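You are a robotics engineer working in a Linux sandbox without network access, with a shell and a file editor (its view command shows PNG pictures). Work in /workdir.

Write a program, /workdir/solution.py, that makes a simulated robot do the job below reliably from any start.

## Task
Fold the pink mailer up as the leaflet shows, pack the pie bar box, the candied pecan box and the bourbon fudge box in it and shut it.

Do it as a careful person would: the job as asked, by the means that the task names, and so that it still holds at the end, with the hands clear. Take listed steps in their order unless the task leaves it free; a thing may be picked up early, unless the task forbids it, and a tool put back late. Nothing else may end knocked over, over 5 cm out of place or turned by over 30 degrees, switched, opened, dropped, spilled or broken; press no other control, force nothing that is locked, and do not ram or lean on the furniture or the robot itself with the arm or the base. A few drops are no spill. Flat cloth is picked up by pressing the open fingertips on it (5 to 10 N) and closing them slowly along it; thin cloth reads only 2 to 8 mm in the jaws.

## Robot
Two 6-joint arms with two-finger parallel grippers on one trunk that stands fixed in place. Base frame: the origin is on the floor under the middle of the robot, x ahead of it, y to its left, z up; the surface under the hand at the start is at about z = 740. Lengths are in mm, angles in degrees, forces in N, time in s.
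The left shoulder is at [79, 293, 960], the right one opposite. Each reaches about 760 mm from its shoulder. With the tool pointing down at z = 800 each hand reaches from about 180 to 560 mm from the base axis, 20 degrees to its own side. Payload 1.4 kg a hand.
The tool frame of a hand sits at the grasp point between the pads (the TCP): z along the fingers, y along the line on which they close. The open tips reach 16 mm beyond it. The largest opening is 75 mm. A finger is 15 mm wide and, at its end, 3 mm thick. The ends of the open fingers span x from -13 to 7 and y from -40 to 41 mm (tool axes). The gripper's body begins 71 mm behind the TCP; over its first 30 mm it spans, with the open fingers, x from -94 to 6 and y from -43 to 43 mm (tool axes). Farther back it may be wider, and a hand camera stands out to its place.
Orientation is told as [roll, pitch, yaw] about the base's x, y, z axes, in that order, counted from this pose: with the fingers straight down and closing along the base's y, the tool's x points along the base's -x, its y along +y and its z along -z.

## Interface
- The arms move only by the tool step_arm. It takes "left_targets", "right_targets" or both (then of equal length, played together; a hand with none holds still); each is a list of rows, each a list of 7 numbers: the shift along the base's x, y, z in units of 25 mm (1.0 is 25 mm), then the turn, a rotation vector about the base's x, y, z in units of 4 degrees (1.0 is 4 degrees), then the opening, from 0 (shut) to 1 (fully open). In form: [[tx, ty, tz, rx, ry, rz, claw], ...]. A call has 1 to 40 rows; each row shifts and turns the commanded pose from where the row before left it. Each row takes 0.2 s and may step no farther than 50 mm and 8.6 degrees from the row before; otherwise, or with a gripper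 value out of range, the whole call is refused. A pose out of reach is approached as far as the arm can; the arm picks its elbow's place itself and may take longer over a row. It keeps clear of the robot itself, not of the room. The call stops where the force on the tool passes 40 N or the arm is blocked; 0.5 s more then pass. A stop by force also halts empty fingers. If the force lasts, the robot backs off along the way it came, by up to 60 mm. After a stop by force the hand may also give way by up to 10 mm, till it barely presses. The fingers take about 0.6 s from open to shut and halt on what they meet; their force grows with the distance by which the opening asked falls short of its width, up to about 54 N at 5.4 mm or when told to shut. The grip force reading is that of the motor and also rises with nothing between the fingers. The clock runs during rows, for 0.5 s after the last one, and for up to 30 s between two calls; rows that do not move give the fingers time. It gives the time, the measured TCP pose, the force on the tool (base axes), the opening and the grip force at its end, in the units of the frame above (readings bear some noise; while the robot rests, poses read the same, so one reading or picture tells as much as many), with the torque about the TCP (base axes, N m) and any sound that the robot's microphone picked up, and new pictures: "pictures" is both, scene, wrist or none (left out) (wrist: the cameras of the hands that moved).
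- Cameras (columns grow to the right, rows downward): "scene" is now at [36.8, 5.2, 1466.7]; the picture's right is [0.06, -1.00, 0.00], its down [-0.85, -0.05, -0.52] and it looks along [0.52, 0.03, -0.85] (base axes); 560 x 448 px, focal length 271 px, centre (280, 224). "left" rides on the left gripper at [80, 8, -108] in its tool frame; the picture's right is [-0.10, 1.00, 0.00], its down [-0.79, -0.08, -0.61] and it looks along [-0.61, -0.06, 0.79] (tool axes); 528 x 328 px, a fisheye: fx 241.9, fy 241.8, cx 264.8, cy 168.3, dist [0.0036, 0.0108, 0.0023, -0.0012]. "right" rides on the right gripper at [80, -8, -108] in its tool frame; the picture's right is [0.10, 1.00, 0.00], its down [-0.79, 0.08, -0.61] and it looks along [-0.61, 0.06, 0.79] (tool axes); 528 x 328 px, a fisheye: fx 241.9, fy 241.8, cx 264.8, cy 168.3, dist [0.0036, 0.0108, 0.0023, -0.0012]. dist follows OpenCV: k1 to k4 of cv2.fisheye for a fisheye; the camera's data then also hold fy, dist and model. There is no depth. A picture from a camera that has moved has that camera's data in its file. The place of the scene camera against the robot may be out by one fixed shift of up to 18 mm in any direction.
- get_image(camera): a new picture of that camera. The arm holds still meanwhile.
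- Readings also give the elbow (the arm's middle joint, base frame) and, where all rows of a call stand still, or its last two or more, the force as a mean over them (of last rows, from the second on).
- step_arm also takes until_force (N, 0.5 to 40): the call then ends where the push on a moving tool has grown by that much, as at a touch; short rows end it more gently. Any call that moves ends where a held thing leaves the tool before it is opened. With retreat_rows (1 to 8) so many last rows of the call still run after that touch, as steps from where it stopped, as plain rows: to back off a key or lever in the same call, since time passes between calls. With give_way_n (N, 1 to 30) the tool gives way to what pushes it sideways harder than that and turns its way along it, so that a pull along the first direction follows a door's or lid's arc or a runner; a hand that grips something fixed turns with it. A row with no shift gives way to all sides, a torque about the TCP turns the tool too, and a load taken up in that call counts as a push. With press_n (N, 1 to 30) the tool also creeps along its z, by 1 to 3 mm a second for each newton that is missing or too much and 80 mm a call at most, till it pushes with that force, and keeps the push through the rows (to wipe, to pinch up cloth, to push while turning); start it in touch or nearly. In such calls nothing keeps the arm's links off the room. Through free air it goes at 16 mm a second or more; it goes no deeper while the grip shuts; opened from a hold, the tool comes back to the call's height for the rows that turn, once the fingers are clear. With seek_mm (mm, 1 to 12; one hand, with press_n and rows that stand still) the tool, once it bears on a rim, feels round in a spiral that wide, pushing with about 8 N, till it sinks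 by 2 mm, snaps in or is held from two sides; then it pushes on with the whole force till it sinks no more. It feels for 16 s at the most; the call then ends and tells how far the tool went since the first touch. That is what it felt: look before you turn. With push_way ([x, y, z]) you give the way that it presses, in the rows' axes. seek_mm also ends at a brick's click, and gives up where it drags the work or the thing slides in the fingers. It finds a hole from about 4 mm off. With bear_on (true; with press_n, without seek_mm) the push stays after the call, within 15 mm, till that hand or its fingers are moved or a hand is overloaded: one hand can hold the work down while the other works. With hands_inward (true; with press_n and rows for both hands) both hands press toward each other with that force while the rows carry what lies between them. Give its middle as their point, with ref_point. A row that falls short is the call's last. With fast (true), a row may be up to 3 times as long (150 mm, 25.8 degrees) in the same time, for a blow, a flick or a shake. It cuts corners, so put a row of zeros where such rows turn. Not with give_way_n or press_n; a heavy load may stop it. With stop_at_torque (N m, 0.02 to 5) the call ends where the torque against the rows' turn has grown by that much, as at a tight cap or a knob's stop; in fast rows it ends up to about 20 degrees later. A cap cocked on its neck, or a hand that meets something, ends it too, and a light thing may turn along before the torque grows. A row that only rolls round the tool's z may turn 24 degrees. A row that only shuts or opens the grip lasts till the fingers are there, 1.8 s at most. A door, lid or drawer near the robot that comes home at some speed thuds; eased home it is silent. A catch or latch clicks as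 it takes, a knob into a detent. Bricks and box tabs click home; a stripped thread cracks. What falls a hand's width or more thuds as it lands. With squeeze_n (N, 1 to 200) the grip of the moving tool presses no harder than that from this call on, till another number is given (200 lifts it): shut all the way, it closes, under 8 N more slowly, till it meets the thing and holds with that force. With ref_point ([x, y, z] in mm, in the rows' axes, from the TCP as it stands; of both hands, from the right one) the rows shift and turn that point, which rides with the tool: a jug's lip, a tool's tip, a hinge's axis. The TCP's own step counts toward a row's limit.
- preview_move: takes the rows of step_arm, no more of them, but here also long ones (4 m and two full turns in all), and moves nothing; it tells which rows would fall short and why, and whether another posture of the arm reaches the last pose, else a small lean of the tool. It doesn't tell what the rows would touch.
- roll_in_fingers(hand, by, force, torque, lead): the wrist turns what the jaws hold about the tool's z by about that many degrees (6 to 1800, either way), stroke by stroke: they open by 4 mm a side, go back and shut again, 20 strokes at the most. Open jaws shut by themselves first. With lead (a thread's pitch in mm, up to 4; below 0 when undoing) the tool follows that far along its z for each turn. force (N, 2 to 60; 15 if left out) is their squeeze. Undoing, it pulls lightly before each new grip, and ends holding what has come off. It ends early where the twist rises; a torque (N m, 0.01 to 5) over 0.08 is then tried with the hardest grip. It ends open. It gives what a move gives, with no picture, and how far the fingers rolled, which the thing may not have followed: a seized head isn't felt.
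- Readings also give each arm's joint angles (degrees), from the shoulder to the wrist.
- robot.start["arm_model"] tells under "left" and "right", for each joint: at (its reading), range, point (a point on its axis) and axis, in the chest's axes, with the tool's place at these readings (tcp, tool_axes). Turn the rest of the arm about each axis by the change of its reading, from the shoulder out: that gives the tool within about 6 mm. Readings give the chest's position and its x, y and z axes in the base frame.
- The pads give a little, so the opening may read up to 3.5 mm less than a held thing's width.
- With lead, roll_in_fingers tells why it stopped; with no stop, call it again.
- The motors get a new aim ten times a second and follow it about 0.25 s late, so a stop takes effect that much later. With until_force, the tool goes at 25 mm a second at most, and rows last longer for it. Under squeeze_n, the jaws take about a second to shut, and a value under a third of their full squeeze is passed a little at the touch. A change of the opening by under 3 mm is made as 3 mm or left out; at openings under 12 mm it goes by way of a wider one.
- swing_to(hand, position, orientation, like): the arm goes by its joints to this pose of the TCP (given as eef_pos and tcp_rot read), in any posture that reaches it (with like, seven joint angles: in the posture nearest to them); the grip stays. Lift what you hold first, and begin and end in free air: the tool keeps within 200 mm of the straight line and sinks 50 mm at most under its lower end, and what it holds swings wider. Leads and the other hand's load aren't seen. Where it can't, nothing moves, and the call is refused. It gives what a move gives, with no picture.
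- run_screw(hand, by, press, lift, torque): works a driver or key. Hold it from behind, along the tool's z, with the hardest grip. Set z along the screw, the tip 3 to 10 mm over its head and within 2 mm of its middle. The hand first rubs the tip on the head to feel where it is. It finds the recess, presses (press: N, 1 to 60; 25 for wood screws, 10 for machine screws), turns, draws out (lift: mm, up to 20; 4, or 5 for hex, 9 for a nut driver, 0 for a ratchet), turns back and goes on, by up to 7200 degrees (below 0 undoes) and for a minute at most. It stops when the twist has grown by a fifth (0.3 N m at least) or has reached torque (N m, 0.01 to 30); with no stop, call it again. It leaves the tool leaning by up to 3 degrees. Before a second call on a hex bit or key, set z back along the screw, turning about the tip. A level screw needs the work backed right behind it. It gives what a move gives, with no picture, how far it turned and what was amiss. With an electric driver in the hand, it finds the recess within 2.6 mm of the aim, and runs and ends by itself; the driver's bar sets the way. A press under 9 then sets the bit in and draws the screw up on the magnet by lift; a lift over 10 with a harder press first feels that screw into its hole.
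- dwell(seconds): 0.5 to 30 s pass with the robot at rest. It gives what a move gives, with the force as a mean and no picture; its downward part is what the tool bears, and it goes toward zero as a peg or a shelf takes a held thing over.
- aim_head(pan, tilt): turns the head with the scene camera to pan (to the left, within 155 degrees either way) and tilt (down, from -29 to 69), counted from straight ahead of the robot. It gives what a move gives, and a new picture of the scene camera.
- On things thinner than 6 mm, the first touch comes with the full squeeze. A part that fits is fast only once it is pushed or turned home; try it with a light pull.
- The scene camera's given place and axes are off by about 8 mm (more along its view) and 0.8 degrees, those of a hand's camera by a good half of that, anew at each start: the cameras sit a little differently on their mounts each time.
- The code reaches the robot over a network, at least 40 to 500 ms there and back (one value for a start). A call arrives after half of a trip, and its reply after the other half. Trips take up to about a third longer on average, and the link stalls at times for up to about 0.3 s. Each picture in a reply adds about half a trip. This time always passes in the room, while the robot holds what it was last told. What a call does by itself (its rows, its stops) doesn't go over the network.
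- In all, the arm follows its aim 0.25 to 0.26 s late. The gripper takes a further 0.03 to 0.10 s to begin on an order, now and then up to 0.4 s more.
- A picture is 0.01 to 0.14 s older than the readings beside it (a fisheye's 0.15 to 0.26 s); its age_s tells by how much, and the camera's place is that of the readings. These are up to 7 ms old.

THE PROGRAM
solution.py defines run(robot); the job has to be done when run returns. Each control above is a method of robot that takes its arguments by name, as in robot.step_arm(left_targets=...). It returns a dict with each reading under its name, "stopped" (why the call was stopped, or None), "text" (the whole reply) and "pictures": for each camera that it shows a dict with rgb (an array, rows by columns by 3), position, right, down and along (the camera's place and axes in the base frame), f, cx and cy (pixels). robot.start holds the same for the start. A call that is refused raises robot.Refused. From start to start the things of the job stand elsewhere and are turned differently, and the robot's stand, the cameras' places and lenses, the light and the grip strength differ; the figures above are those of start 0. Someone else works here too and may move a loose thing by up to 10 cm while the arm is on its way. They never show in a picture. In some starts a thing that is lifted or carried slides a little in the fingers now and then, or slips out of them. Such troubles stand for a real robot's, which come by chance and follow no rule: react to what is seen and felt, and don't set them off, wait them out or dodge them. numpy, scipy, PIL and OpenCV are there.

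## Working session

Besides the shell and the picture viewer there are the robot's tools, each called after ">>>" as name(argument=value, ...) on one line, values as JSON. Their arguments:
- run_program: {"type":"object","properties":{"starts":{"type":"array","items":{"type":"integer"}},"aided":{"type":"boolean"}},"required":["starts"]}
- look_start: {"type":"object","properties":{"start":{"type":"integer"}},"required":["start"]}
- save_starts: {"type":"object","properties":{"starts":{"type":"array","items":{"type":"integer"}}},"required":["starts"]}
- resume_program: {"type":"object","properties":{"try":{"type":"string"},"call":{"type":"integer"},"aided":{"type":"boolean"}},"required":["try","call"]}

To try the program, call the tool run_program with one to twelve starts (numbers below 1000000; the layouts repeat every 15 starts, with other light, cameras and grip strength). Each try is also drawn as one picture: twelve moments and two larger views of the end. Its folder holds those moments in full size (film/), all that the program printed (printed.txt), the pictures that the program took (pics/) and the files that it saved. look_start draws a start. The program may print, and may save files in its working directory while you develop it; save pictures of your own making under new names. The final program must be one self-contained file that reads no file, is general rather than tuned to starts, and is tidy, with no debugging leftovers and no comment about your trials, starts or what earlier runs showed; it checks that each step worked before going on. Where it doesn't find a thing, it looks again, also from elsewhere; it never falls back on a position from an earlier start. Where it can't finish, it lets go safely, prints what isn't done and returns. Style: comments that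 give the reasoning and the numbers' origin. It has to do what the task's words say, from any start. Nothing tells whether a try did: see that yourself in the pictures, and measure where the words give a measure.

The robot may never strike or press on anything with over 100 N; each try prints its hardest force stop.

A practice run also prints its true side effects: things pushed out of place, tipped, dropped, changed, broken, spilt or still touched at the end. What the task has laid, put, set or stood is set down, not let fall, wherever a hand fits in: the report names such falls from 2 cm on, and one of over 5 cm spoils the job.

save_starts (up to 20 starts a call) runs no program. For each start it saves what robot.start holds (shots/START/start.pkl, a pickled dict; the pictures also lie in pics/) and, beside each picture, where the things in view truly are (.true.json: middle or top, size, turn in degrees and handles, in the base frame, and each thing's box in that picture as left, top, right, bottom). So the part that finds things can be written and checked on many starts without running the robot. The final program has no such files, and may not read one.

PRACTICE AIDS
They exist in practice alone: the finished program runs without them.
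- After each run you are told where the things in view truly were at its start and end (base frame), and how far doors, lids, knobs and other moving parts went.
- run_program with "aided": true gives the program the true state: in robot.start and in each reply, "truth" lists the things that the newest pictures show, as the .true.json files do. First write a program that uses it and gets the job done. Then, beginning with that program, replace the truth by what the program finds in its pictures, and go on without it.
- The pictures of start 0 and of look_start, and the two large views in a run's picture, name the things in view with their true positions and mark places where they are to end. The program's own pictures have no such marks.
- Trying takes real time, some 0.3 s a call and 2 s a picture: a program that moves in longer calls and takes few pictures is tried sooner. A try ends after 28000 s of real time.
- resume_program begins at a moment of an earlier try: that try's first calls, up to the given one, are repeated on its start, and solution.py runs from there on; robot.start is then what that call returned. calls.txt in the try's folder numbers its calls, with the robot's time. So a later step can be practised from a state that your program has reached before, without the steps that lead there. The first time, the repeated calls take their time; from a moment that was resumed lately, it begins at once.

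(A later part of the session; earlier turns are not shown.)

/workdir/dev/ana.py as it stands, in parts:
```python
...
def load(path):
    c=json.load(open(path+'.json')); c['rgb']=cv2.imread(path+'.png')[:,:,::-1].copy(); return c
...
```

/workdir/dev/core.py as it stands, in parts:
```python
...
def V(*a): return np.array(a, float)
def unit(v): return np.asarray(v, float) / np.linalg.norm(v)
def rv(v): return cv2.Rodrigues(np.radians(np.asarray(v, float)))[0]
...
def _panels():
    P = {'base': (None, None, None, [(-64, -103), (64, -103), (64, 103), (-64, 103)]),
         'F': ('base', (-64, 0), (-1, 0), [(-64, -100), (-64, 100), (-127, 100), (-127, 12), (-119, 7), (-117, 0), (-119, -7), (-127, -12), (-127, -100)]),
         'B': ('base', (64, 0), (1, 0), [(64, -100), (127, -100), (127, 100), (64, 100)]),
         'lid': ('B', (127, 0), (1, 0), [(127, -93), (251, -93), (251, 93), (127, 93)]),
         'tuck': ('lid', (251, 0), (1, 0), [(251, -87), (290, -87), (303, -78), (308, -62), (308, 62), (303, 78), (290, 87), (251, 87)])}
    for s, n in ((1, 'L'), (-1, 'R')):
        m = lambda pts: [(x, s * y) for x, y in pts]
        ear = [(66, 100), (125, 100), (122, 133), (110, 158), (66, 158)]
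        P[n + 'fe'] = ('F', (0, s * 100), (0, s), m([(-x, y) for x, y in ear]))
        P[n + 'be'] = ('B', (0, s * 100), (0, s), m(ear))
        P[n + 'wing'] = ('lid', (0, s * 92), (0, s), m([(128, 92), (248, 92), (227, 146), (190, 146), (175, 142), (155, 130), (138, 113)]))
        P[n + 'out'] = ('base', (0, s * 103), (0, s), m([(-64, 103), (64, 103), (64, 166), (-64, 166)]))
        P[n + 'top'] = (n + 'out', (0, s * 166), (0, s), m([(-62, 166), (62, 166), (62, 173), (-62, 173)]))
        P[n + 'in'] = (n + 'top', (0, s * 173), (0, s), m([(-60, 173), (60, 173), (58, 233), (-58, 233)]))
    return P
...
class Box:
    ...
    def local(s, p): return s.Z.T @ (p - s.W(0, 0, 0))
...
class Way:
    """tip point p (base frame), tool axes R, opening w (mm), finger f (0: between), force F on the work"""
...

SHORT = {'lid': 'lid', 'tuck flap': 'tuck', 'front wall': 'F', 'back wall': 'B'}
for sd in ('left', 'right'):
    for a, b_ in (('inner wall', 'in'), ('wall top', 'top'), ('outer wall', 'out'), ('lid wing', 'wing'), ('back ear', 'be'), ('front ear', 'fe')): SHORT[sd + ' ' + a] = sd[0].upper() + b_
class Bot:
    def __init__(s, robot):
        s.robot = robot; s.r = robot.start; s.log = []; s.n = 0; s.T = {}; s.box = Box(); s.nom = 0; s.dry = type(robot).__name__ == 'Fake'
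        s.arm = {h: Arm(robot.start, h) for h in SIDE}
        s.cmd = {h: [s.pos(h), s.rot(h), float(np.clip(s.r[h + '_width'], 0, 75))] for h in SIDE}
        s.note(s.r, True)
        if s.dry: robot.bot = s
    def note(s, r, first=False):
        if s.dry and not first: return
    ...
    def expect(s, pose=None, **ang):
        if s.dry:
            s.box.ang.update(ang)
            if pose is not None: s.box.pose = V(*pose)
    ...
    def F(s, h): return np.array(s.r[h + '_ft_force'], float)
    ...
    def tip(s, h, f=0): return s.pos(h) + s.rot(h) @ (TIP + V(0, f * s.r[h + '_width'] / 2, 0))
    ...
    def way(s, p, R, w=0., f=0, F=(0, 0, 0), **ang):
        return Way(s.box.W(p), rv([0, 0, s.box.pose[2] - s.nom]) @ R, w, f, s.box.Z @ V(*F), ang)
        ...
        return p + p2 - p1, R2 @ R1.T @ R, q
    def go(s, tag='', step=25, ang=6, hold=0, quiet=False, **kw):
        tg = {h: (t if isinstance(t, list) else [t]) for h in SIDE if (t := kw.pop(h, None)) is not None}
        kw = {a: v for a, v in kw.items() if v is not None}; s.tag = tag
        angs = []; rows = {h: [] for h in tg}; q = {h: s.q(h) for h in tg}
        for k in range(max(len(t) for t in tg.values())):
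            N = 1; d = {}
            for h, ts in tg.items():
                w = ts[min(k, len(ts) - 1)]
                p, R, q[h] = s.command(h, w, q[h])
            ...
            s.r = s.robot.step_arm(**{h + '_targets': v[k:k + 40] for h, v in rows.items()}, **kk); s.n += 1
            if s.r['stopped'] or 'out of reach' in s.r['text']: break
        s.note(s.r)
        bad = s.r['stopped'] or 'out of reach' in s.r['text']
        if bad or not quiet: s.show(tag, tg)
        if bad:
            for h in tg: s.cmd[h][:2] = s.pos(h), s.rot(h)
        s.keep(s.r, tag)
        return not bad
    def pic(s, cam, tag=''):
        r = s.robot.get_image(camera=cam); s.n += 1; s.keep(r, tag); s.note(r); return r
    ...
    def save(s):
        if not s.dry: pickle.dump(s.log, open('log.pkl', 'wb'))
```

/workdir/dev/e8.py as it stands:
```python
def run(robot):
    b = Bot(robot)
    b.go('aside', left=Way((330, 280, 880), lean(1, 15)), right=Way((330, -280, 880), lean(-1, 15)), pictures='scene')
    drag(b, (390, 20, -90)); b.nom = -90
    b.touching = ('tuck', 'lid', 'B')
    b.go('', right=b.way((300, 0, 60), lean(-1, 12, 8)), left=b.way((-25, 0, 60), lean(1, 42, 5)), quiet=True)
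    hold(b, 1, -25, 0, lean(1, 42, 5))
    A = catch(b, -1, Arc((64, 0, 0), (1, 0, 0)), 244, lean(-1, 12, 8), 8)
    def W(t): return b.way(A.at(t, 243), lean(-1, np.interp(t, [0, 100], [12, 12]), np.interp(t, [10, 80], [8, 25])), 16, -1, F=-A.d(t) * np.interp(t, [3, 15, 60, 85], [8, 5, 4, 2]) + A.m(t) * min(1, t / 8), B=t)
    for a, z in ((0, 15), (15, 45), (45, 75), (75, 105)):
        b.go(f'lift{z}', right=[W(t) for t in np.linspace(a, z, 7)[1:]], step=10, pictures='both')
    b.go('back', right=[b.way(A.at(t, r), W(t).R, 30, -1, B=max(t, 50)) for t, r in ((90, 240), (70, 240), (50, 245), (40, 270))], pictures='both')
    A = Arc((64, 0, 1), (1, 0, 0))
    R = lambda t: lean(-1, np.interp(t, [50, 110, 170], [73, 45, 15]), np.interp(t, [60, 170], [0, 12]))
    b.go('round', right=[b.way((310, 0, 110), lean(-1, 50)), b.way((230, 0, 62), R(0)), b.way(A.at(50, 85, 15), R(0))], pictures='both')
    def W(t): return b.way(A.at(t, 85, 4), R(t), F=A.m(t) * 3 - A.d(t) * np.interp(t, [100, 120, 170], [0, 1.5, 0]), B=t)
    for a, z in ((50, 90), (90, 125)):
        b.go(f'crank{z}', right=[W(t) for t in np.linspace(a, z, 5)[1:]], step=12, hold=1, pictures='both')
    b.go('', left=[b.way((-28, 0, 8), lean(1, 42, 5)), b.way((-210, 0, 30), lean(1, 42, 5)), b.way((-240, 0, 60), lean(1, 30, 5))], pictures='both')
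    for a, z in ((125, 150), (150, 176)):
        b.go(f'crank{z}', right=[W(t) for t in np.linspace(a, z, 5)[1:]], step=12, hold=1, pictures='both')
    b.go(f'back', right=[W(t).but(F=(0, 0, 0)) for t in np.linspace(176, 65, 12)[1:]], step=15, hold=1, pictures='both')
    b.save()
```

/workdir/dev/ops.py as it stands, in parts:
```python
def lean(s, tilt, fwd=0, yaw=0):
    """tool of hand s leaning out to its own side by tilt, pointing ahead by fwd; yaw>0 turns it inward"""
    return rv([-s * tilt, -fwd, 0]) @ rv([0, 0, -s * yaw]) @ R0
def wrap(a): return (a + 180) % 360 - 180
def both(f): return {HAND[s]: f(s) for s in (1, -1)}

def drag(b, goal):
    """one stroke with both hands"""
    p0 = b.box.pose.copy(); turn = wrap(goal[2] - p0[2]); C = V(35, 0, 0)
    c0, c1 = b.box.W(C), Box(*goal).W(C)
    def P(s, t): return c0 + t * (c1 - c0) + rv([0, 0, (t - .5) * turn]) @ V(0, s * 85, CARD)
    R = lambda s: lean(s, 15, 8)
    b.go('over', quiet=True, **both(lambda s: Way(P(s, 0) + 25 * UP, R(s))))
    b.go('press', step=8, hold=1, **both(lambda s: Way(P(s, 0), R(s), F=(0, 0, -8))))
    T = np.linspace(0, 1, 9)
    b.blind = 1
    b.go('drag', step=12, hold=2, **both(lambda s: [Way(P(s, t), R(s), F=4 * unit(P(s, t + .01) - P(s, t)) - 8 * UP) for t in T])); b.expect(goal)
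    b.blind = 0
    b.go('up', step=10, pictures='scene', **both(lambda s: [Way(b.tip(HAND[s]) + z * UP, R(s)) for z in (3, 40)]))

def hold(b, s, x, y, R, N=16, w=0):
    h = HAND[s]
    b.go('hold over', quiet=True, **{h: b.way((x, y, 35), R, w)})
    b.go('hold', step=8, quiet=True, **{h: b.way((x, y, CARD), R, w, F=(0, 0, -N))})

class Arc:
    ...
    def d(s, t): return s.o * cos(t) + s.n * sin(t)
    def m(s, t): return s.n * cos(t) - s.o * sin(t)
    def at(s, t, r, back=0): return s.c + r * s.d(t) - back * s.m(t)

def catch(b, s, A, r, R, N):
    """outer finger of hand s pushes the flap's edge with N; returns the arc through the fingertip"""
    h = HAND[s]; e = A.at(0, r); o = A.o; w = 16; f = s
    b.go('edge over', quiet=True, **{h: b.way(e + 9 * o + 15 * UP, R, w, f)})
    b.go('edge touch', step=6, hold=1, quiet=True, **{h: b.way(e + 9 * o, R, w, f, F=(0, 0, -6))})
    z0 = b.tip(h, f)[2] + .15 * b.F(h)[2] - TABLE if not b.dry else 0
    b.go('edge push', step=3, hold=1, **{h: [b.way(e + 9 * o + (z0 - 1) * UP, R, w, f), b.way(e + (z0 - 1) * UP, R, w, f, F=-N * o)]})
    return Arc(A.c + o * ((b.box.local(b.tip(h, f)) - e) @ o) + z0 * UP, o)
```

>>> run_program(starts=[10], aided=true)

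```text
start 10: the program ran to its end; ended at 55 s after 23 calls; force stops 1, the hardest at 40 N; side effects: none; picture: runs/013_start10/film.png
truly, at the start (base frame, mm): pink mailer middle [403.0, 2.0, 741.0], turned -95.0 degrees; pie bar box middle [452.0, 451.0, 750.0], turned -39.0 degrees; pink mailer inside top [407.0, 2.0, 743.0], turned -95.0 degrees; candied pecan box middle [526.0, 282.0, 750.0], turned -170.0 degrees; bourbon fudge box middle [488.0, -385.0, 750.0], turned -78.0 degrees; pink mailer left front ear middle [320.0, 139.0, 741.0], turned to -0.0 degrees (shut 90.0, open 0.0); pink mailer left inner wall middle [421.0, 206.0, 741.0], turned to 0.0 degrees (shut 90.0, open 0.0); pink mailer left wall top middle [418.0, 171.0, 741.0], turned to 0.0 degrees (shut 90.0, open 0.0); pink mailer left outer wall middle [415.0, 137.0, 741.0], turned to 0.0 degrees (shut 90.0, open 0.0); pink mailer right front ear middle [297.0, -117.0, 741.0], turned to -0.0 degrees (shut 90.0, open 0.0); pink mailer front wall middle [308.0, 11.0, 741.0], turned to 0.0 degrees (shut 90.0, open 0.0); pink mailer left back ear middle [508.0, 122.0, 741.0], turned to 0.0 degrees (shut 90.0, open 0.0); pink mailer right outer wall middle [390.0, -132.0, 741.0], turned to 0.0 degrees (shut 90.0, open 0.0); pink mailer right wall top middle [387.0, -167.0, 741.0], turned to 0.0 degrees (shut 90.0, open 0.0); pink mailer right inner wall middle [384.0, -201.0, 741.0], turned to 0.0 degrees (shut 90.0, open 0.0); pink mailer back wall middle [498.0, -7.0, 741.0], turned to -0.0 degrees (shut 90.0, open 0.0)
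truly, at the end (base frame, mm): pink mailer middle [393.0, -7.0, 742.0], turned -124.0 degrees; pie bar box middle [452.0, 451.0, 750.0], turned -39.0 degrees; pink mailer inside top [396.0, -9.0, 743.0], turned -124.0 degrees; candied pecan box middle [526.0, 282.0, 750.0], turned -170.0 degrees; bourbon fudge box middle [488.0, -385.0, 750.0], turned -78.0 degrees; pink mailer front wall middle [314.0, 46.0, 741.0], turned to 0.0 degrees (shut 90.0, open 0.0); pink mailer back wall middle [473.0, -60.0, 742.0], turned to -0.0 degrees (shut 90.0, open 0.0); pink mailer left front ear middle [386.0, 152.0, 742.0], turned to 0.1 degrees (shut 90.0, open 0.0); pink mailer right front ear middle [243.0, -62.0, 742.0], turned to 0.4 degrees (shut 90.0, open 0.0); pink mailer left outer wall middle [468.0, 105.0, 742.0], turned to 0.0 degrees (shut 90.0, open 0.0); pink mailer left back ear middle [543.0, 48.0, 742.0], turned to 0.5 degrees (shut 90.0, open 0.0); pink mailer right outer wall middle [318.0, -119.0, 742.0], turned to 0.0 degrees (shut 90.0, open 0.0); pink mailer right back ear middle [400.0, -166.0, 742.0], turned to 0.3 degrees (shut 90.0, open 0.0); pink mailer lid middle [551.0, -112.0, 741.0], turned to 0.0 degrees (shut 90.0, open 0.0); pink mailer left wall top middle [487.0, 134.0, 742.0], turned to 0.0 degrees (shut 90.0, open 0.0); pink mailer right wall top middle [299.0, -148.0, 742.0], turned to -0.0 degrees (shut 90.0, open 0.0)
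truly, parts that move: pink mailer left front ear turns from 90 (shut) to 0 (open) degrees: -0 at the start, -0 to 0.1 on the way, 0.1 at the end; pink mailer left inner wall turns from 90 (shut) to 0 (open) degrees: 0 at the start, 0 to 0 on the way, 0 at the end; pink mailer left wall top turns from 90 (shut) to 0 (open) degrees: 0 at the start, 0 to 0 on the way, 0 at the end; pink mailer left outer wall turns from 90 (shut) to 0 (open) degrees: 0 at the start, 0 to 0.1 on the way, 0 at the end; pink mailer right front ear turns from 90 (shut) to 0 (open) degrees: -0 at the start, -0 to 0.5 on the way, 0.4 at the end; pink mailer front wall turns from 90 (shut) to 0 (open) degrees: 0 at the start, 0 to 0.3 on the way, 0 at the end; pink mailer left back ear turns from 90 (shut) to 0 (open) degrees: 0 at the start, 0 to 0.5 on the way, 0.5 at the end; pink mailer right outer wall turns from 90 (shut) to 0 (open) degrees: 0 at the start, 0 to 0.3 on the way, 0 at the end
hat pose from this posture; short by 
8 hold l[-45,1,8]F[0,0,2] M409,-16,-34  stopped in row 12 (left hand): the force on the tool passed its limit at 40 N (the readings are from after the stop); the commande
9 edge over r[179,-29,55]F[-2,-1,1] M409,-16,-34  right hand out of reach, approached as far as the arm can: row 1 (row 1: the arm can't take that pose from this posture; short by 
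10 edge touch r[178,-32,51]F[2,0,-1] M409,-16,-34  right hand out of reach, approached as far as the arm can: row 1 (row 1: the arm can't take that pose from this posture; short by 
11 edge push r[182,-32,57]F[-2,-0,2] M409,-16,-34  right hand out of reach, approached as far as the arm can: row 4 (row 4: the arm can't take that pose from this posture; short by 
12 lift15 r[177,-37,52]F[1,0,-1] M409,-16,-34  right hand out of reach, approached as far as the arm can: row 1 (row 1: the arm can't take that pose from this posture; short by 
13 lift45 r[180,-31,59]F[-3,-1,1] M409,-16,-34  right hand out of reach, approached as far as the arm can: row 1 (row 1: the arm can't take that pose from this posture; short by 
14 lift75 r[137,4,151]F[-2,-1,-3] M409,-16,-34  right hand out of reach, approached as far as the arm can: row 13 (row 13: joint 4 at its end (1 is at the shoulder); short by 10.
15 lift105 r[-147,-29,285]F[4,3,2] M409,-16,-34 
16 back r[-125,-30,287]F[-1,-0,-0] M409,-16,-34  right hand out of reach, approached as far as the arm can: row 4 (row 4: joint 4 at its end (1 is at the shoulder); short by 6.0 m
17 round r[-114,-28,282]F[2,1,2] M409,-16,-34  right hand out of reach, approached as far as the arm can: row 1 (row 1: joint 4 at its end (1 is at the shoulder); short by 12.0 
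18 crank90 r[-98,-26,266]F[-6,-3,-3] M409,-16,-34  right hand out of reach, approached as far as the arm can: row 3 (row 3: joint 4 at its end (1 is at the shoulder); short by 11.0 
19 crank125 r[-77,-25,237]F[-2,-1,-0] M409,-16,-34  right hand out of reach, approached as far as the arm can: row 4 (row 4: joint 4 at its end (1 is at the shoulder); short by 12.0 
20  l[-100,2,9]F[1,-2,-2] M393,-7,-34  left hand out of reach, approached as far as the arm can: row 5 (row 5: the arm would meet the robot's body; short by 10.0 mm and 
21 crank150 r[-13,-5,44]F[4,2,-1] M393,-7,-34 
22 crank176 r[-24,-3,10]F[0,0,0] M393,-7,-34 
23 back r[21,10,64]F[-8,-3,-0] M393,-7,-34  right hand out of reach, approached as far as the arm can: row 11 (row 11: joint 4 at its end (1 is at the shoulder); short by 7.0
```

```bash
cd /workdir && head -8 runs/013*/printed.txt | cut -c1-250; ./m.py 13 1s 5s c=2 crop=100,80,460,340
```

```text
1 aside l[-97,271,141]F[-0,1,2] r[-50,-288,140]F[-2,1,0] M403,2,-5 
3 press l[-33,63,3]F[-2,3,13] r[94,-63,4]F[2,-1,12] M403,2,-5 
4 drag l[-5,69,3]F[-6,7,12] r[10,-90,4]F[7,-5,15] M395,-2,-35 
5 up l[-5,69,39]F[0,-0,-2] r[11,-92,42]F[-0,-0,-2] M395,-2,-35 
6  l[-19,20,52]F[2,-1,-0] r[196,-30,56]F[-6,-2,1] M395,-2,-35  right hand out of reach, approached as far as the arm can: row 9 (row 9: the arm can't take that pose from this posture; short by 
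8 hold l[-45,1,8]F[0,0,2] M409,-16,-34  stopped in row 12 (left hand): the force on the tool passed its limit at 40 N (the readings are from after the stop); the commande
9 edge over r[179,-29,55]F[-2,-1,1] M409,-16,-34  right hand out of reach, approached as far as the arm can: row 1 (row 1: the arm can't take that pose from this posture; short by 
10 edge touch r[178,-32,51]F[2,0,-1] M409,-16,-34  right hand out of reach, approached as far as the arm can: row 1 (row 1: the arm can't take that pose from this posture; short by 
```

View /workdir/tmp/a.png

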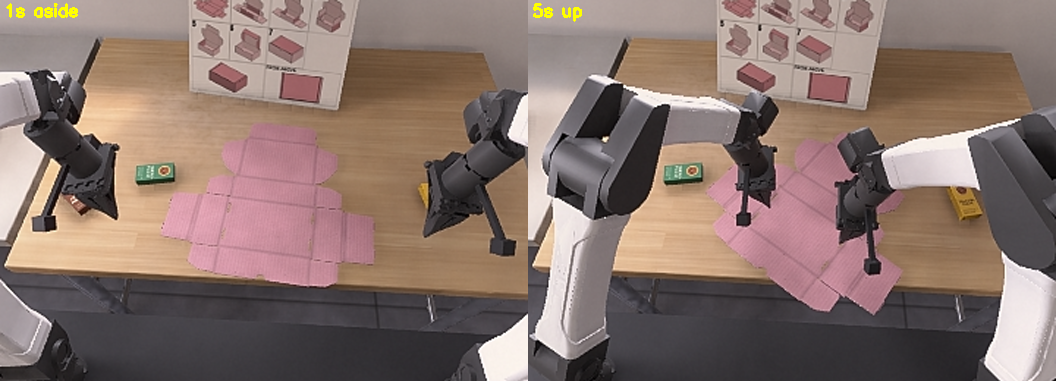

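```bash
cd /workdir && python3 - <<'E'
s=open('dev/ops.py').read()
a=s.index('def drag'); z=s.index('def hold')
s=s[:a]+'''def drag(b, goal, pts, N=6, w=0, tilt=8):
    """one stroke with both hands"""
    p0 = b.box.pose.copy(); turn = wrap(goal[2] - p0[2]); C = V(*np.mean(pts, 0), 0)
    c0, c1 = b.box.W(C), Box(*goal).W(C); arm = {s: b.box.W(*p, CARD) - c0 for s, p in zip((1, -1), pts)}
    def P(s, t): return c0 + t * (c1 - c0) + rv([0, 0, t * turn]) @ arm[s]
    R = lambda s, t: lean(s, tilt, np.interp(P(s, t)[0], [400, 600], [0, 25]))
    b.go('over', quiet=True, **both(lambda s: Way(P(s, 0) + 25 * UP, R(s, 0), w)))
    b.go('press', step=8, hold=1, **both(lambda s: Way(P(s, 0), R(s, 0), w, F=(0, 0, -N))))
    T = np.linspace(0, 1, 9)
    b.blind = 1
    for TT in (T[:5], T[5:]):
        b.go('drag', step=12, hold=1, pictures='scene', **both(lambda s: [Way(P(s, t), R(s, t), w, F=.5 * N * unit(P(s, t + .01) - P(s, t)) - N * UP) for t in TT]))
    b.expect(goal)
    b.go('up', step=10, pictures='scene', **both(lambda s: [Way(b.tip(HAND[s]) + z * UP, R(s, 1), w) for z in (3, 40)]))
    b.blind = 0

'''+s[z:]
open('dev/ops.py','w').write(s)
s=open('dev/core.py').read()
s=s.replace("        return not bad\n","        if bad and not may_stop: raise Halt(tag)\n        return not bad\n").replace("quiet=False, **kw","quiet=False, may_stop=False, **kw")
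s=s.replace("class Bot:","class Halt(Exception): pass\nclass Bot:")
s+='''
def run(robot):
    b = Bot(robot)
    try: job(b)
    except Halt as e: print('HALT', e)
    finally: b.save()
'''
open('dev/core.py','w').write(s)
s=open('dev/e8.py').read()
s=s.replace("def run(robot):\n    b = Bot(robot)\n","def job(b):\n").replace("    b.save()\n","")
s=s.replace("drag(b, (390, 20, -90)); b.nom = -90","""drag(b, (410, 30, -90), [(-95, 130), (205, -120)]); b.nom = -90
    if abs(b.box.pose[2] + 90) > 12: return""")
open('dev/e8.py','w').write(s)
E
./mk e8 10
```

```text
time 69
```

>>> run_program(starts=[10], aided=true)

```text
start 10: the program ran to its end; ended at 51 s after 18 calls; force stops 0; side effects: pie box is still touched; picture: runs/014_start10/film.png
truly, at the start (base frame, mm): pink mailer middle [403.0, 2.0, 741.0], turned -95.0 degrees; pie bar box middle [452.0, 451.0, 750.0], turned -39.0 degrees; pink mailer inside top [407.0, 2.0, 743.0], turned -95.0 degrees; candied pecan box middle [526.0, 282.0, 750.0], turned -170.0 degrees; bourbon fudge box middle [488.0, -385.0, 750.0], turned -78.0 degrees; pink mailer left front ear middle [320.0, 139.0, 741.0], turned to -0.0 degrees (shut 90.0, open 0.0); pink mailer left inner wall middle [421.0, 206.0, 741.0], turned to 0.0 degrees (shut 90.0, open 0.0); pink mailer left wall top middle [418.0, 171.0, 741.0], turned to 0.0 degrees (shut 90.0, open 0.0); pink mailer left outer wall middle [415.0, 137.0, 741.0], turned to 0.0 degrees (shut 90.0, open 0.0); pink mailer right front ear middle [297.0, -117.0, 741.0], turned to -0.0 degrees (shut 90.0, open 0.0); pink mailer front wall middle [308.0, 11.0, 741.0], turned to 0.0 degrees (shut 90.0, open 0.0); pink mailer left back ear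 middle [508.0, 122.0, 741.0], turned to 0.0 degrees (shut 90.0, open 0.0); pink mailer right outer wall middle [390.0, -132.0, 741.0], turned to 0.0 degrees (shut 90.0, open 0.0); pink mailer right wall top middle [387.0, -167.0, 741.0], turned to 0.0 degrees (shut 90.0, open 0.0); pink mailer right inner wall middle [384.0, -201.0, 741.0], turned to 0.0 degrees (shut 90.0, open 0.0); pink mailer back wall middle [498.0, -7.0, 741.0], turned to -0.0 degrees (shut 90.0, open 0.0)
truly, at the end (base frame, mm): pink mailer middle [393.0, 23.0, 741.0], turned -169.0 degrees; pie bar box middle [452.0, 451.0, 750.0], turned -39.0 degrees; pink mailer inside top [393.0, 19.0, 743.0], turned -169.0 degrees; candied pecan box middle [526.0, 282.0, 750.0], turned -170.0 degrees; bourbon fudge box middle [488.0, -385.0, 750.0], turned -78.0 degrees; pink mailer front wall middle [374.0, 116.0, 742.0], turned to 0.2 degrees (shut 90.0, open 0.0); pink mailer tuck flap middle [448.0, -252.0, 742.0], turned to 0.0 degrees (shut 90.0, open 0.0); pink mailer right front ear middle [248.0, 89.0, 742.0], turned to 0.2 degrees (shut 90.0, open 0.0); pink mailer left front ear middle [500.0, 141.0, 742.0], turned to 0.2 degrees (shut 90.0, open 0.0); pink mailer right outer wall middle [260.0, -4.0, 742.0], turned to 0.3 degrees (shut 90.0, open 0.0); pink mailer left outer wall middle [525.0, 49.0, 742.0], turned to 0.1 degrees (shut 90.0, open 0.0); pink mailer back wall middle [412.0, -71.0, 741.0], turned to -0.0 degrees (shut 90.0, open 0.0); pink mailer right wall top middle [226.0, -11.0, 742.0], turned to -0.0 degrees (shut 90.0, open 0.0); pink mailer lid middle [430.0, -163.0, 741.0], turned to -0.0 degrees (shut 90.0, open 0.0); pink mailer left wall top middle [559.0, 56.0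, 742.0], turned to 0.0 degrees (shut 90.0, open 0.0); pink mailer right back ear middle [285.0, -95.0, 742.0], turned to 0.2 degrees (shut 90.0, open 0.0)
truly, parts that move: pink mailer left front ear turns from 90 (shut) to 0 (open) degrees: -0 at the start, -0 to 0.2 on the way, 0.2 at the end; pink mailer left inner wall turns from 90 (shut) to 0 (open) degrees: 0 at the start, 0 to 0 on the way, 0 at the end; pink mailer left wall top turns from 90 (shut) to 0 (open) degrees: 0 at the start, 0 to 0 on the way, 0 at the end; pink mailer left outer wall turns from 90 (shut) to 0 (open) degrees: 0 at the start, 0 to 0.1 on the way, 0.1 at the end; pink mailer right front ear turns from 90 (shut) to 0 (open) degrees: -0 at the start, -0 to 0.2 on the way, 0.2 at the end; pink mailer front wall turns from 90 (shut) to 0 (open) degrees: 0 at the start, 0 to 0.2 on the way, 0.2 at the end; pink mailer left back ear turns from 90 (shut) to 0 (open) degrees: 0 at the start, 0 to 0.1 on the way, 0.1 at the end; pink mailer right outer wall turns from 90 (shut) to 0 (open) degrees: 0 at the start, 0 to 0.3 on the way, 0.3 at the end
1 aside l[-97,271,141]F[-0,1,2] r[-50,-288,140]F[-2,1,0] M403,2,-5 
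3 press l[-93,132,3]F[0,-1,4] r[197,-122,6]F[-6,-2,14] M403,2,-5 
4 drag l[-74,152,3]F[-5,-0,3] r[190,-131,3]F[6,1,7] M393,20,-41 
5 drag l[-63,164,3]F[-6,3,5] r[180,-143,3]F[4,-2,4] M391,31,-78 
6 up l[-64,164,40]F[1,0,-2] r[180,-144,41]F[0,-0,-3] M390,31,-78 
12 edge push r[297,-3,3]F[-3,-7,-0] M392,24,-79 
13 lift15 r[290,-2,64]F[3,-4,-1] M392,24,-79 B=8 lid=8 tuck=2
14 lift45 r[214,-4,174]F[4,0,1] M392,23,-79 
15 lift75 r[111,-7,235]F[-2,-1,-2] M393,23,-79 
16 lift105 r[-11,-3,236]F[-4,-4,-3] M393,23,-79 
17 back r[254,-3,178]F[-5,-0,-1] M393,23,-79 
18 round r[306,-1,114]F[-7,3,-0] M393,23,-79  right hand out of reach, approached as far as the arm can: row 7 (row 7: joint 4 at its end (1 is at the shoulder); short by 7.0 m
HALT round
```

```bash
cd /workdir && ./m.py 14 13-14r 13s c=3 crop=140,110,460,340
```

```text
(no output)
```

View /workdir/tmp/a.png

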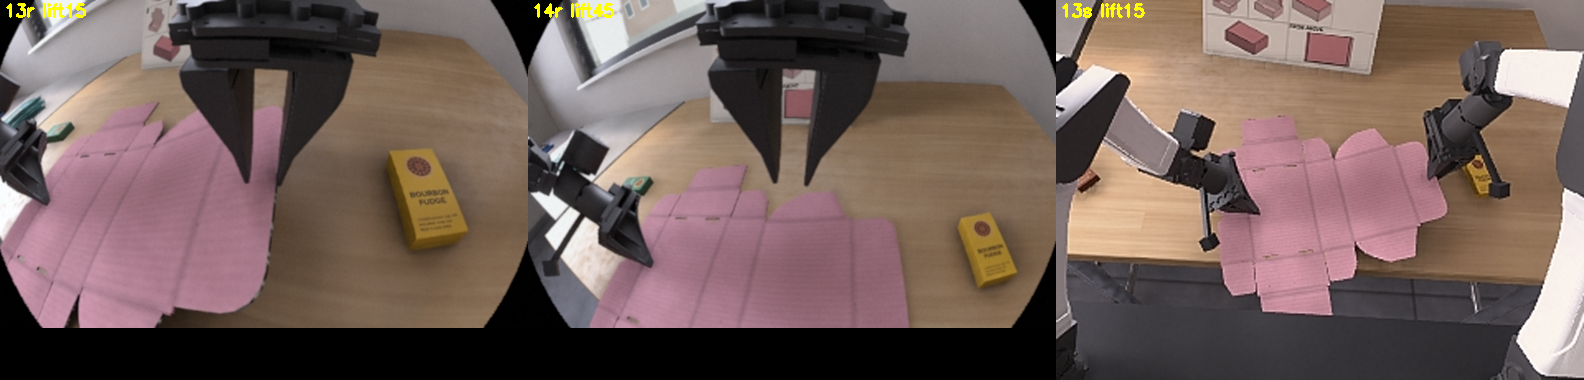

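```bash
cd /workdir && cat >> dev/ops.py <<'E'

def prise(b, s, name, A, r, top=75, P=12, fwd=8):
    """first pass: friction lift of a flat flap"""
    h = HAND[s]; R = lean(s, 12, fwd); b.touching = (name,)
    A = catch(b, s, A, r, R, P)
    W = lambda t: b.way(A.at(t, r), R, 16, s, F=-A.d(t) * np.interp(t, [30, 60], [P, .8 * P]) + A.m(t) * min(3, t / 4), **{name: t})
    b.go('prise', step=8, hold=1, pictures='both', **{h: [W(t) for t in np.linspace(0, top, 9)[1:]]})
    b.go('prise off', step=12, pictures='both', **{h: [b.way(A.at(top, r + 10), R, 16, s), b.way(A.at(top, r + 30), R, 16, s, **{name: .55 * (top - 8)})]})
E
cat > dev/e9.py <<'E'
def job(b):
    b.nom = -90
    b.go('', left=b.way((-140, 0, 60), lean(1, 12, 8)), right=b.way((25, 0, 60), lean(-1, 30, 5)), quiet=True)
    hold(b, -1, 25, 0, lean(-1, 30, 5), 20)
    A = Arc((-64, 0, 1), (-1, 0, 0))
    prise(b, 1, 'F', Arc((-64, -35, 0), (-1, 0, 0)), 63)
    A = Arc((-64, -35, 1), (-1, 0, 0)); t0 = b.box.ang['F']
    R = lambda t: lean(1, np.interp(t, [30, 90, 170], [52, 30, 12]), 10)
    W = lambda t, r=45, k=2, N=4.5: b.way(A.at(t, r, k), R(t), 24, 1, F=A.m(t) * N, F_=0)
    def W(t, r=45, k=2, N=4.5): w = b.way(A.at(t, r, k), R(t), 24, 1, F=A.m(t) * N); w.ang = {'F': t}; return w
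    b.go('round', left=[W(t0, 95, -15, 0), W(t0, 80, 10, 0), W(t0, 45, 10, 0)], step=12, pictures='both')
    for top in (100, 130, 155, 179, 179):
        b.go(f'crank{top}', left=[W(t) for t in np.linspace(t0, top, 9)[1:]], step=12, hold=1, pictures='both')
        if top == 179: 
            b.go('press', left=W(179, N=12), hold=10, pictures='both')
        t0 = .55 * (top - 8) - 10
        b.go(f'back', left=[W(t, N=0) for t in np.linspace(top, t0, 6)[1:]] + [W(t0, k=10, N=0)], step=15, hold=1, pictures='both')
    b.go('wait', left=W(t0, k=10, N=0), hold=30, pictures='both')
E
./mk e9 10 14 6
```

```text
Traceback (most recent call last):
  File "/workdir/dev/dry.py", line 90, in <module>
    f = Fake(st); ns['run'](f); print('time', round(f.t))
                  ~~~~~~~~~^^^
  File "<string>", line 176, in run
  File "<string>", line 233, in job
  File "<string>", line 226, in prise
  File "<string>", line 225, in <lambda>
TypeError: Bot.way() got multiple values for keyword argument 'F'
```

>>> resume_program(try="014_start10", call=6, aided=true)

```text
start 10: the program crashed; ended at 31 s after 6 calls; force stops 0; side effects: pie box is still touched; picture: runs/015_start10/film.png
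truly, at the start (base frame, mm): pink mailer middle [403.0, 2.0, 741.0], turned -95.0 degrees; pie bar box middle [452.0, 451.0, 750.0], turned -39.0 degrees; pink mailer inside top [407.0, 2.0, 743.0], turned -95.0 degrees; candied pecan box middle [526.0, 282.0, 750.0], turned -170.0 degrees; bourbon fudge box middle [488.0, -385.0, 750.0], turned -78.0 degrees; pink mailer left front ear middle [320.0, 139.0, 741.0], turned to -0.0 degrees (shut 90.0, open 0.0); pink mailer left inner wall middle [421.0, 206.0, 741.0], turned to 0.0 degrees (shut 90.0, open 0.0); pink mailer left wall top middle [418.0, 171.0, 741.0], turned to 0.0 degrees (shut 90.0, open 0.0); pink mailer left outer wall middle [415.0, 137.0, 741.0], turned to 0.0 degrees (shut 90.0, open 0.0); pink mailer right front ear middle [297.0, -117.0, 741.0], turned to -0.0 degrees (shut 90.0, open 0.0); pink mailer front wall middle [308.0, 11.0, 741.0], turned to 0.0 degrees (shut 90.0, open 0.0); pink mailer left back ear middle [508.0, 122.0, 741.0], turned to 0.0 degrees (shut 90.0, open 0.0); pink mailer right outer wall middle [390.0, -132.0, 741.0], turned to 0.0 degrees (shut 90.0, open 0.0); pink mailer right wall top middle [387.0, -167.0, 741.0], turned to 0.0 degrees (shut 90.0, open 0.0); pink mailer right inner wall middle [384.0, -201.0, 741.0], turned to 0.0 degrees (shut 90.0, open 0.0); pink mailer back wall middle [498.0, -7.0, 741.0], turned to -0.0 degrees (shut 90.0, open 0.0)
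truly, at the end (base frame, mm): pink mailer middle [390.0, 32.0, 741.0], turned -168.0 degrees; pie bar box middle [452.0, 451.0, 750.0], turned -39.0 degrees; pink mailer inside top [391.0, 28.0, 743.0], turned -168.0 degrees; candied pecan box middle [526.0, 282.0, 750.0], turned -170.0 degrees; bourbon fudge box middle [488.0, -385.0, 750.0], turned -78.0 degrees; pink mailer front wall middle [370.0, 125.0, 742.0], turned to 0.1 degrees (shut 90.0, open 0.0); pink mailer back wall middle [410.0, -62.0, 741.0], turned to 0.0 degrees (shut 90.0, open 0.0); pink mailer right front ear middle [245.0, 97.0, 742.0], turned to 0.1 degrees (shut 90.0, open 0.0); pink mailer right back ear middle [284.0, -88.0, 742.0], turned to 0.1 degrees (shut 90.0, open 0.0); pink mailer lid middle [430.0, -154.0, 742.0], turned to 0.0 degrees (shut 90.0, open 0.0); pink mailer left back ear middle [536.0, -34.0, 742.0], turned to 0.1 degrees (shut 90.0, open 0.0); pink mailer right outer wall middle [258.0, 3.0, 742.0], turned to 0.0 degrees (shut 90.0, open 0.0); pink mailer left front ear middle [496.0, 151.0, 742.0], turned to -0.0 degrees (shut 90.0, open 0.0); pink mailer left outer wall middle [522.0, 60.0, 742.0], turned to 0.0 degrees (shut 90.0, open 0.0); pink mailer right wall top middle [224.0, -4.0, 742.0], turned to 0.0 degrees (shut 90.0, open 0.0); pink mailer right lid wing middle [317.0, -179.0, 742.0], turned to 0.0 degrees (shut 90.0, open 0.0)
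truly, parts that move: pink mailer left front ear turns from 90 (shut) to 0 (open) degrees: -0 at the start, -0 to -0 on the way, -0 at the end; pink mailer left inner wall turns from 90 (shut) to 0 (open) degrees: 0 at the start, 0 to 0 on the way, 0 at the end; pink mailer left wall top turns from 90 (shut) to 0 (open) degrees: 0 at the start, 0 to 0 on the way, 0 at the end; pink mailer left outer wall turns from 90 (shut) to 0 (open) degrees: 0 at the start, 0 to 0 on the way, 0 at the end; pink mailer right front ear turns from 90 (shut) to 0 (open) degrees: -0 at the start, -0 to 0.1 on the way, 0.1 at the end; pink mailer front wall turns from 90 (shut) to 0 (open) degrees: 0 at the start, 0 to 0.1 on the way, 0.1 at the end; pink mailer left back ear turns from 90 (shut) to 0 (open) degrees: 0 at the start, 0 to 0.1 on the way, 0.1 at the end; pink mailer right outer wall turns from 90 (shut) to 0 (open) degrees: 0 at the start, 0 to 0 on the way, 0 at the end
6 edge push l[-77,-18,20]F[-0,-1,1] M390,32,-78 
Traceback (most recent call last):
  File "solution.py", line 176, in run
    try: job(b)
         ~~~^^^
  File "solution.py", line 233, in job
    prise(b, 1, 'F', Arc((-64, -35, 0), (-1, 0, 0)), 63)
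    ~~~~~^^^^^^^^^^^^^^^^^^^^^^^^^^^^^^^^^^^^^^^^^^^^^^^
  File "solution.py", line 226, in prise
    b.go('prise', step=8, hold=1, pictures='both', **{h: [W(t) for t in np.linspace(0, top, 9)[1:]]})
                                                          ~^^^
  File "solution.py", line 225, in <lambda>
    W = lambda t: b.way(A.at(t, r), R, 16, s, F=-A.d(t) * np.interp(t, [30, 60], [P, .8 * P]) + A.m(t) * min(3, t / 4), **{name: t})
                  ~~~~~^^^^^^^^^^^^^^^^^^^^^^^^^^^^^^^^^^^^^^^^^^^^^^^^^^^^^^^^^^^^^^^^^^^^^^^^^^^^^^^^^^^^^^^^^^^^^^^^^^^^^^^^^^^^^
TypeError: <run_path>.Bot.way() got multiple values for keyword argument 'F'
```

```bash
cd /workdir && cat runs/015*/calls.txt | cut -c1-200 | tail -8; python3 - <<'E'
import pickle,glob
for r in pickle.load(open(glob.glob('/workdir/runs/015*')[0]+'/log.pkl','rb')):
    print(r['n'],r['tag'],r['left_eef_pos'],r['left_tcp_rot'],r['left_ft_force'],r['right_eef_pos'],r['right_ft_force'],r['stopped'])
print(r['text'])
E
```

```text
5 16.2 s step_arm
6 18.0 s step_arm
7 20.4 s step_arm
8 21.2 s step_arm
9 23.4 s step_arm
10 24.6 s step_arm
11 26.2 s step_arm
12 31.1 s step_arm
1  [360.2, 171.4, 816.4] [-12.0, -8.1, 12.7] [3.2, -0.8, -0.8] [399.9, -1.5, 815.6] [-5.0, -2.8, 0.1] None
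2 hold over [359.4, 171.6, 816.2] [-12.0, -8.0, 12.7] [-0.7, 0.3, -0.8] [399.4, -0.2, 792.2] [-0.1, -0.2, 0.7] None
3 hold [359.5, 171.6, 816.3] [-12.0, -8.1, 12.7] [0.2, -1.0, -1.3] [392.9, -14.9, 755.5] [2.0, -6.9, 27.1] None
4 edge over [329.3, 151.2, 777.0] [-12.4, -7.9, 12.8] [1.4, 0.1, 0.7] [392.7, -14.9, 755.5] [1.8, -6.6, 26.5] None
5 edge touch [324.9, 154.1, 758.5] [-11.4, -7.6, 12.7] [-1.8, 1.0, 5.9] [392.7, -14.9, 755.5] [2.5, -6.7, 26.4] None
6 edge push [353.4, 109.2, 775.2] [-22.4, -10.1, 15.6] [-0.3, -0.9, 0.7] [392.6, -14.7, 755.5] [1.6, -6.1, 26.2] None
time_s: 31.1
left_eef_pos: [353.4, 109.2, 775.2]
left_tcp_rot: [-22.4, -10.1, 15.6]
left_ft_force: [-0.3, -0.9, 0.7]
left_ft_torque: [0.03, 0.01, -0.02]
left_width: 15.7
left_gripper_force: 0.1
left_joint angles: [23.2, 25.1, 0.0, 129.7, 3.3, 78.7, 39.0]
left_elbow: [181.1, 248.0, 1199.0]
right_eef_pos: [392.6, -14.7, 755.5]
right_tcp_rot: [27.2, -3.2, 10.8]
right_ft_force: [1.6, -6.1, 26.2]
right_ft_torque: [-0.12, 0.14, 0.06]
right_width: 0.0
right_gripper_force: 40.8
right_joint angles: [29.6, 50.0, 0.0, 90.8, 26.8, 65.3, 20.7]
right_elbow: [253.0, -189.9, 1130.0]
left joints allow a turn about the tool's z of: [160.0, -80.0]
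chest position: [-0.2, -0.3, 960.0]
chest axes: [[1.0, 0.0, 0.0003], [0.0, 1.0, 0.0001], [-0.0003, -0.0001, 1.0]]
head pan, tilt: [3.6, 60.3]
```

```bash
cd /workdir && python3 - <<'E'
import re
for f in ('core','ops','e8','e9'):
    s=open(f'dev/{f}.py').read()
    s=s.replace("'F': ('base'","'fw': ('base'").replace("'B': ('base'","'bw': ('base'").replace("('B', (","('bw', (").replace("('F', (","('fw', (").replace("'front wall': 'F'","'front wall': 'fw'").replace("'back wall': 'B'","'back wall': 'bw'")
    s=s.replace("'F', Arc","'fw', Arc").replace("ang['F']","ang['fw']").replace("{'F': t}","{'fw': t}").replace("'lid', 'B')","'lid', 'bw')").replace(", B=",", bw=")
    open(f'dev/{f}.py','w').write(s)
s=open('dev/ops.py').read()
a=s.index('def catch'); z=s.index('def prise')
s=s[:a]+'''def catch(b, s, A, r, R, N):
    """outer finger of hand s pushes the flap's edge with N; returns the arc through the fingertip"""
    h = HAND[s]; e = A.at(0, r); o = A.o; w = 16; f = s
    b.go('edge over', quiet=True, **{h: b.way(e + 11 * o + 15 * UP, R, w, f)})
    b.go('edge touch', step=6, hold=1, **{h: b.way(e + 11 * o, R, w, f, F=(0, 0, -7))})
    z0 = b.tip(h, f)[2] + .15 * b.F(h)[2] - TABLE if not b.dry else 0
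    e = e + z0 * UP
    b.go('edge push', step=5, hold=1, **{h: [b.way(e - 2 * o, R, w, f, F=-3 * o - 5 * UP), b.way(e, R, w, f, F=-(N + 1) * o - 5 * UP)]})
    off = (b.box.local(b.tip(h, f)) - e) @ o
    print('   z0 %.1f off %.1f' % (z0, off))
    if abs(off) > 12: raise Halt('no catch')
    return Arc(A.c + o * off + z0 * UP, o)

'''+s[z:]
open('dev/ops.py','w').write(s)
s=open('dev/e9.py').read()
s=re.sub(r"    W = lambda t, r=45.*\n","",s)
open('dev/e9.py','w').write(s)
E
./mk e9 10 14 6
```

```text
   z0 0.0 off 0.0
  ! 10 crank100 l finger-fw 2@1 /10
  ! 11 back l finger-fw 2@4 /7
  ! 14 crank155 ARMS 16@8 /10
  ! 15 back ARMS 29@0 /8
  ! 16 crank179 ARMS 7@8 /10
  ! 17 press ARMS 7@0 /11
  ! 18 back ARMS 10@0 /12
  ! 19 crank179 ARMS 7@8 /10
  ! 20 press ARMS 7@0 /11
  ! 21 back ARMS 10@0 /12
time 59
```

```bash
cd /workdir && sed -i 's/hold(b, -1, 25, 0,/hold(b, -1, 45, 10,/' dev/e9.py && ./mk e9 10 14 6
```

```text
   z0 0.0 off 0.0
  ! 10 crank100 l finger-fw 2@1 /10
  ! 11 back l finger-fw 2@4 /7
  ! 16 crank179 ARMS 26@8 /10
  ! 17 press ARMS 26@0 /11
  ! 18 back ARMS 30@0 /12
  ! 19 crank179 ARMS 26@8 /10
  ! 20 press ARMS 26@0 /11
  ! 21 back ARMS 30@0 /12
time 60
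```

>>> resume_program(try="014_start10", call=6, aided=true)

```text
start 10: the program ran to its end; ended at 38 s after 9 calls; force stops 1, the hardest at 40 N; side effects: pie box is still touched; picture: runs/016_start10/film.png
truly, at the start (base frame, mm): pink mailer middle [403.0, 2.0, 741.0], turned -95.0 degrees; pie bar box middle [452.0, 451.0, 750.0], turned -39.0 degrees; pink mailer inside top [407.0, 2.0, 743.0], turned -95.0 degrees; candied pecan box middle [526.0, 282.0, 750.0], turned -170.0 degrees; bourbon fudge box middle [488.0, -385.0, 750.0], turned -78.0 degrees; pink mailer left front ear middle [320.0, 139.0, 741.0], turned to -0.0 degrees (shut 90.0, open 0.0); pink mailer left inner wall middle [421.0, 206.0, 741.0], turned to 0.0 degrees (shut 90.0, open 0.0); pink mailer left wall top middle [418.0, 171.0, 741.0], turned to 0.0 degrees (shut 90.0, open 0.0); pink mailer left outer wall middle [415.0, 137.0, 741.0], turned to 0.0 degrees (shut 90.0, open 0.0); pink mailer right front ear middle [297.0, -117.0, 741.0], turned to -0.0 degrees (shut 90.0, open 0.0); pink mailer front wall middle [308.0, 11.0, 741.0], turned to 0.0 degrees (shut 90.0, open 0.0); pink mailer left back ear middle [508.0, 122.0, 741.0], turned to 0.0 degrees (shut 90.0, open 0.0); pink mailer right outer wall middle [390.0, -132.0, 741.0], turned to 0.0 degrees (shut 90.0, open 0.0); pink mailer right wall top middle [387.0, -167.0, 741.0], turned to 0.0 degrees (shut 90.0, open 0.0); pink mailer right inner wall middle [384.0, -201.0, 741.0], turned to 0.0 degrees (shut 90.0, open 0.0); pink mailer back wall middle [498.0, -7.0, 741.0], turned to -0.0 degrees (shut 90.0, open 0.0)
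truly, at the end (base frame, mm): pink mailer middle [390.0, 32.0, 742.0], turned -168.0 degrees; pie bar box middle [452.0, 451.0, 750.0], turned -39.0 degrees; pink mailer inside top [391.0, 28.0, 743.0], turned -168.0 degrees; candied pecan box middle [526.0, 282.0, 750.0], turned -170.0 degrees; bourbon fudge box middle [488.0, -385.0, 750.0], turned -78.0 degrees; pink mailer back wall middle [410.0, -61.0, 742.0], turned to 0.1 degrees (shut 90.0, open 0.0); pink mailer front wall middle [370.0, 125.0, 742.0], turned to -0.2 degrees (shut 90.0, open 0.0); pink mailer right front ear middle [244.0, 97.0, 742.0], turned to 0.1 degrees (shut 90.0, open 0.0); pink mailer lid middle [430.0, -153.0, 742.0], turned to -0.0 degrees (shut 90.0, open 0.0); pink mailer left back ear middle [535.0, -33.0, 742.0], turned to 0.1 degrees (shut 90.0, open 0.0); pink mailer right back ear middle [284.0, -87.0, 742.0], turned to 0.1 degrees (shut 90.0, open 0.0); pink mailer left outer wall middle [522.0, 61.0, 742.0], turned to 0.0 degrees (shut 90.0, open 0.0); pink mailer right outer wall middle [258.0, 4.0, 742.0], turned to 0.0 degrees (shut 90.0, open 0.0); pink mailer left lid wing middle [543.0, -130.0, 742.0], turned to 0.1 degrees (shut 90.0, open 0.0); pink mailer left front ear middle [496.0, 151.0, 742.0], turned to 0.1 degrees (shut 90.0, open 0.0); pink mailer right lid wing middle [317.0, -179.0, 742.0], turned to 0.0 degrees (shut 90.0, open 0.0)
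truly, parts that move: pink mailer left front ear turns from 90 (shut) to 0 (open) degrees: -0 at the start, -0 to 0.1 on the way, 0.1 at the end; pink mailer left inner wall turns from 90 (shut) to 0 (open) degrees: 0 at the start, 0 to 0 on the way, 0 at the end; pink mailer left wall top turns from 90 (shut) to 0 (open) degrees: 0 at the start, 0 to 0 on the way, 0 at the end; pink mailer left outer wall turns from 90 (shut) to 0 (open) degrees: 0 at the start, 0 to 0 on the way, 0 at the end; pink mailer right front ear turns from 90 (shut) to 0 (open) degrees: -0 at the start, -0 to 0.1 on the way, 0.1 at the end; pink mailer front wall turns from 90 (shut) to 0 (open) degrees: 0 at the start, -0.2 to 0.1 on the way, -0.2 at the end; pink mailer left back ear turns from 90 (shut) to 0 (open) degrees: 0 at the start, 0 to 0.1 on the way, 0.1 at the end; pink mailer right outer wall turns from 90 (shut) to 0 (open) degrees: 0 at the start, 0 to 0 on the way, 0 at the end
5 edge touch l[-133,-37,3]F[-2,1,7] M390,31,-78 
6 edge push l[-112,-29,6]F[-6,11,1] M390,31,-78 
   z0 2.2 off -7.0
7 prise l[-50,-30,68]F[-3,2,-0] M390,31,-78 
8 prise off l[-72,-35,95]F[1,-0,-2] M390,31,-78 
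9 round l[-138,-34,11]F[0,2,0] M390,32,-78  stopped in row 14 (left hand): the force on the tool passed its limit at 40 N (the readings are from after the stop); the commande
HALT round
```

```bash
cd /workdir && cat > dev/e10.py <<'E'
def job(b):
    b.nom = -90; s = 1; h = 'left'; b.touching = ('fw',)
    b.go('', left=b.way((-140, 0, 60), lean(1, 12, 8)), right=b.way((25, 0, 60), lean(-1, 30, 5)), quiet=True)
    hold(b, -1, 45, 0, lean(-1, 30, 5), 20)
    for tilt, w, P, D in ((8, 50, 12, 11), (8, 50, 8, 9), (8, 50, 5, 8), (2, 70, 8, 9), (20, 30, 8, 9)):
        print('trial', tilt, w, P, D)
        R = lean(s, tilt, 8); A = Arc((-64, -20, 0), (-1, 0, 0)); r = 63; e = A.at(0, r); o = A.o
        b.go('over', quiet=True, **{h: b.way(e + 11 * o + 15 * UP, R, w, s)})
        b.go('touch', step=6, hold=1, quiet=True, **{h: b.way(e + 11 * o, R, w, s, F=(0, 0, -7))})
        z0 = b.tip(h, s)[2] + .15 * b.F(h)[2] - TABLE if not b.dry else 0
        e = e + z0 * UP
        b.go('push', step=6, hold=1, pictures='wrist', **{h: [b.way(e - 2 * o, R, w, s, F=-4 * o - 6 * UP), b.way(e, R, w, s, F=-(P + 1) * o - D * UP)]})
        off = (b.box.local(b.tip(h, s)) - e) @ o; print('   z0 %.1f off %.1f z %.1f' % (z0, off, b.tip(h, s)[2] - TABLE))
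        A = Arc(A.c + o * off + z0 * UP, o)
        W = lambda t: b.way(A.at(t, r), R, w, s, F=-A.d(t) * P + A.m(t) * min(2.5, t / 3))
        b.go('lift', step=6, pictures='wrist', **{h: [W(0), W(9)]})
        b.go('wait', hold=8, **{h: W(9)})
        b.go('wait', hold=20, pictures='wrist', **{h: W(9)})
        b.go('off', step=10, **{h: b.way(e + 15 * o + 15 * UP, R, w, s)})
E
./mk e10 10 14 6
```

```text
trial 8 50 12 11
   z0 0.0 off 0.0 z 0.0
trial 8 50 8 9
   z0 0.0 off 0.0 z 0.0
trial 8 50 5 8
   z0 0.0 off 0.0 z 0.0
trial 2 70 8 9
   z0 0.0 off 0.0 z 0.0
trial 20 30 8 9
   z0 0.0 off 0.0 z 0.0
time 79
```

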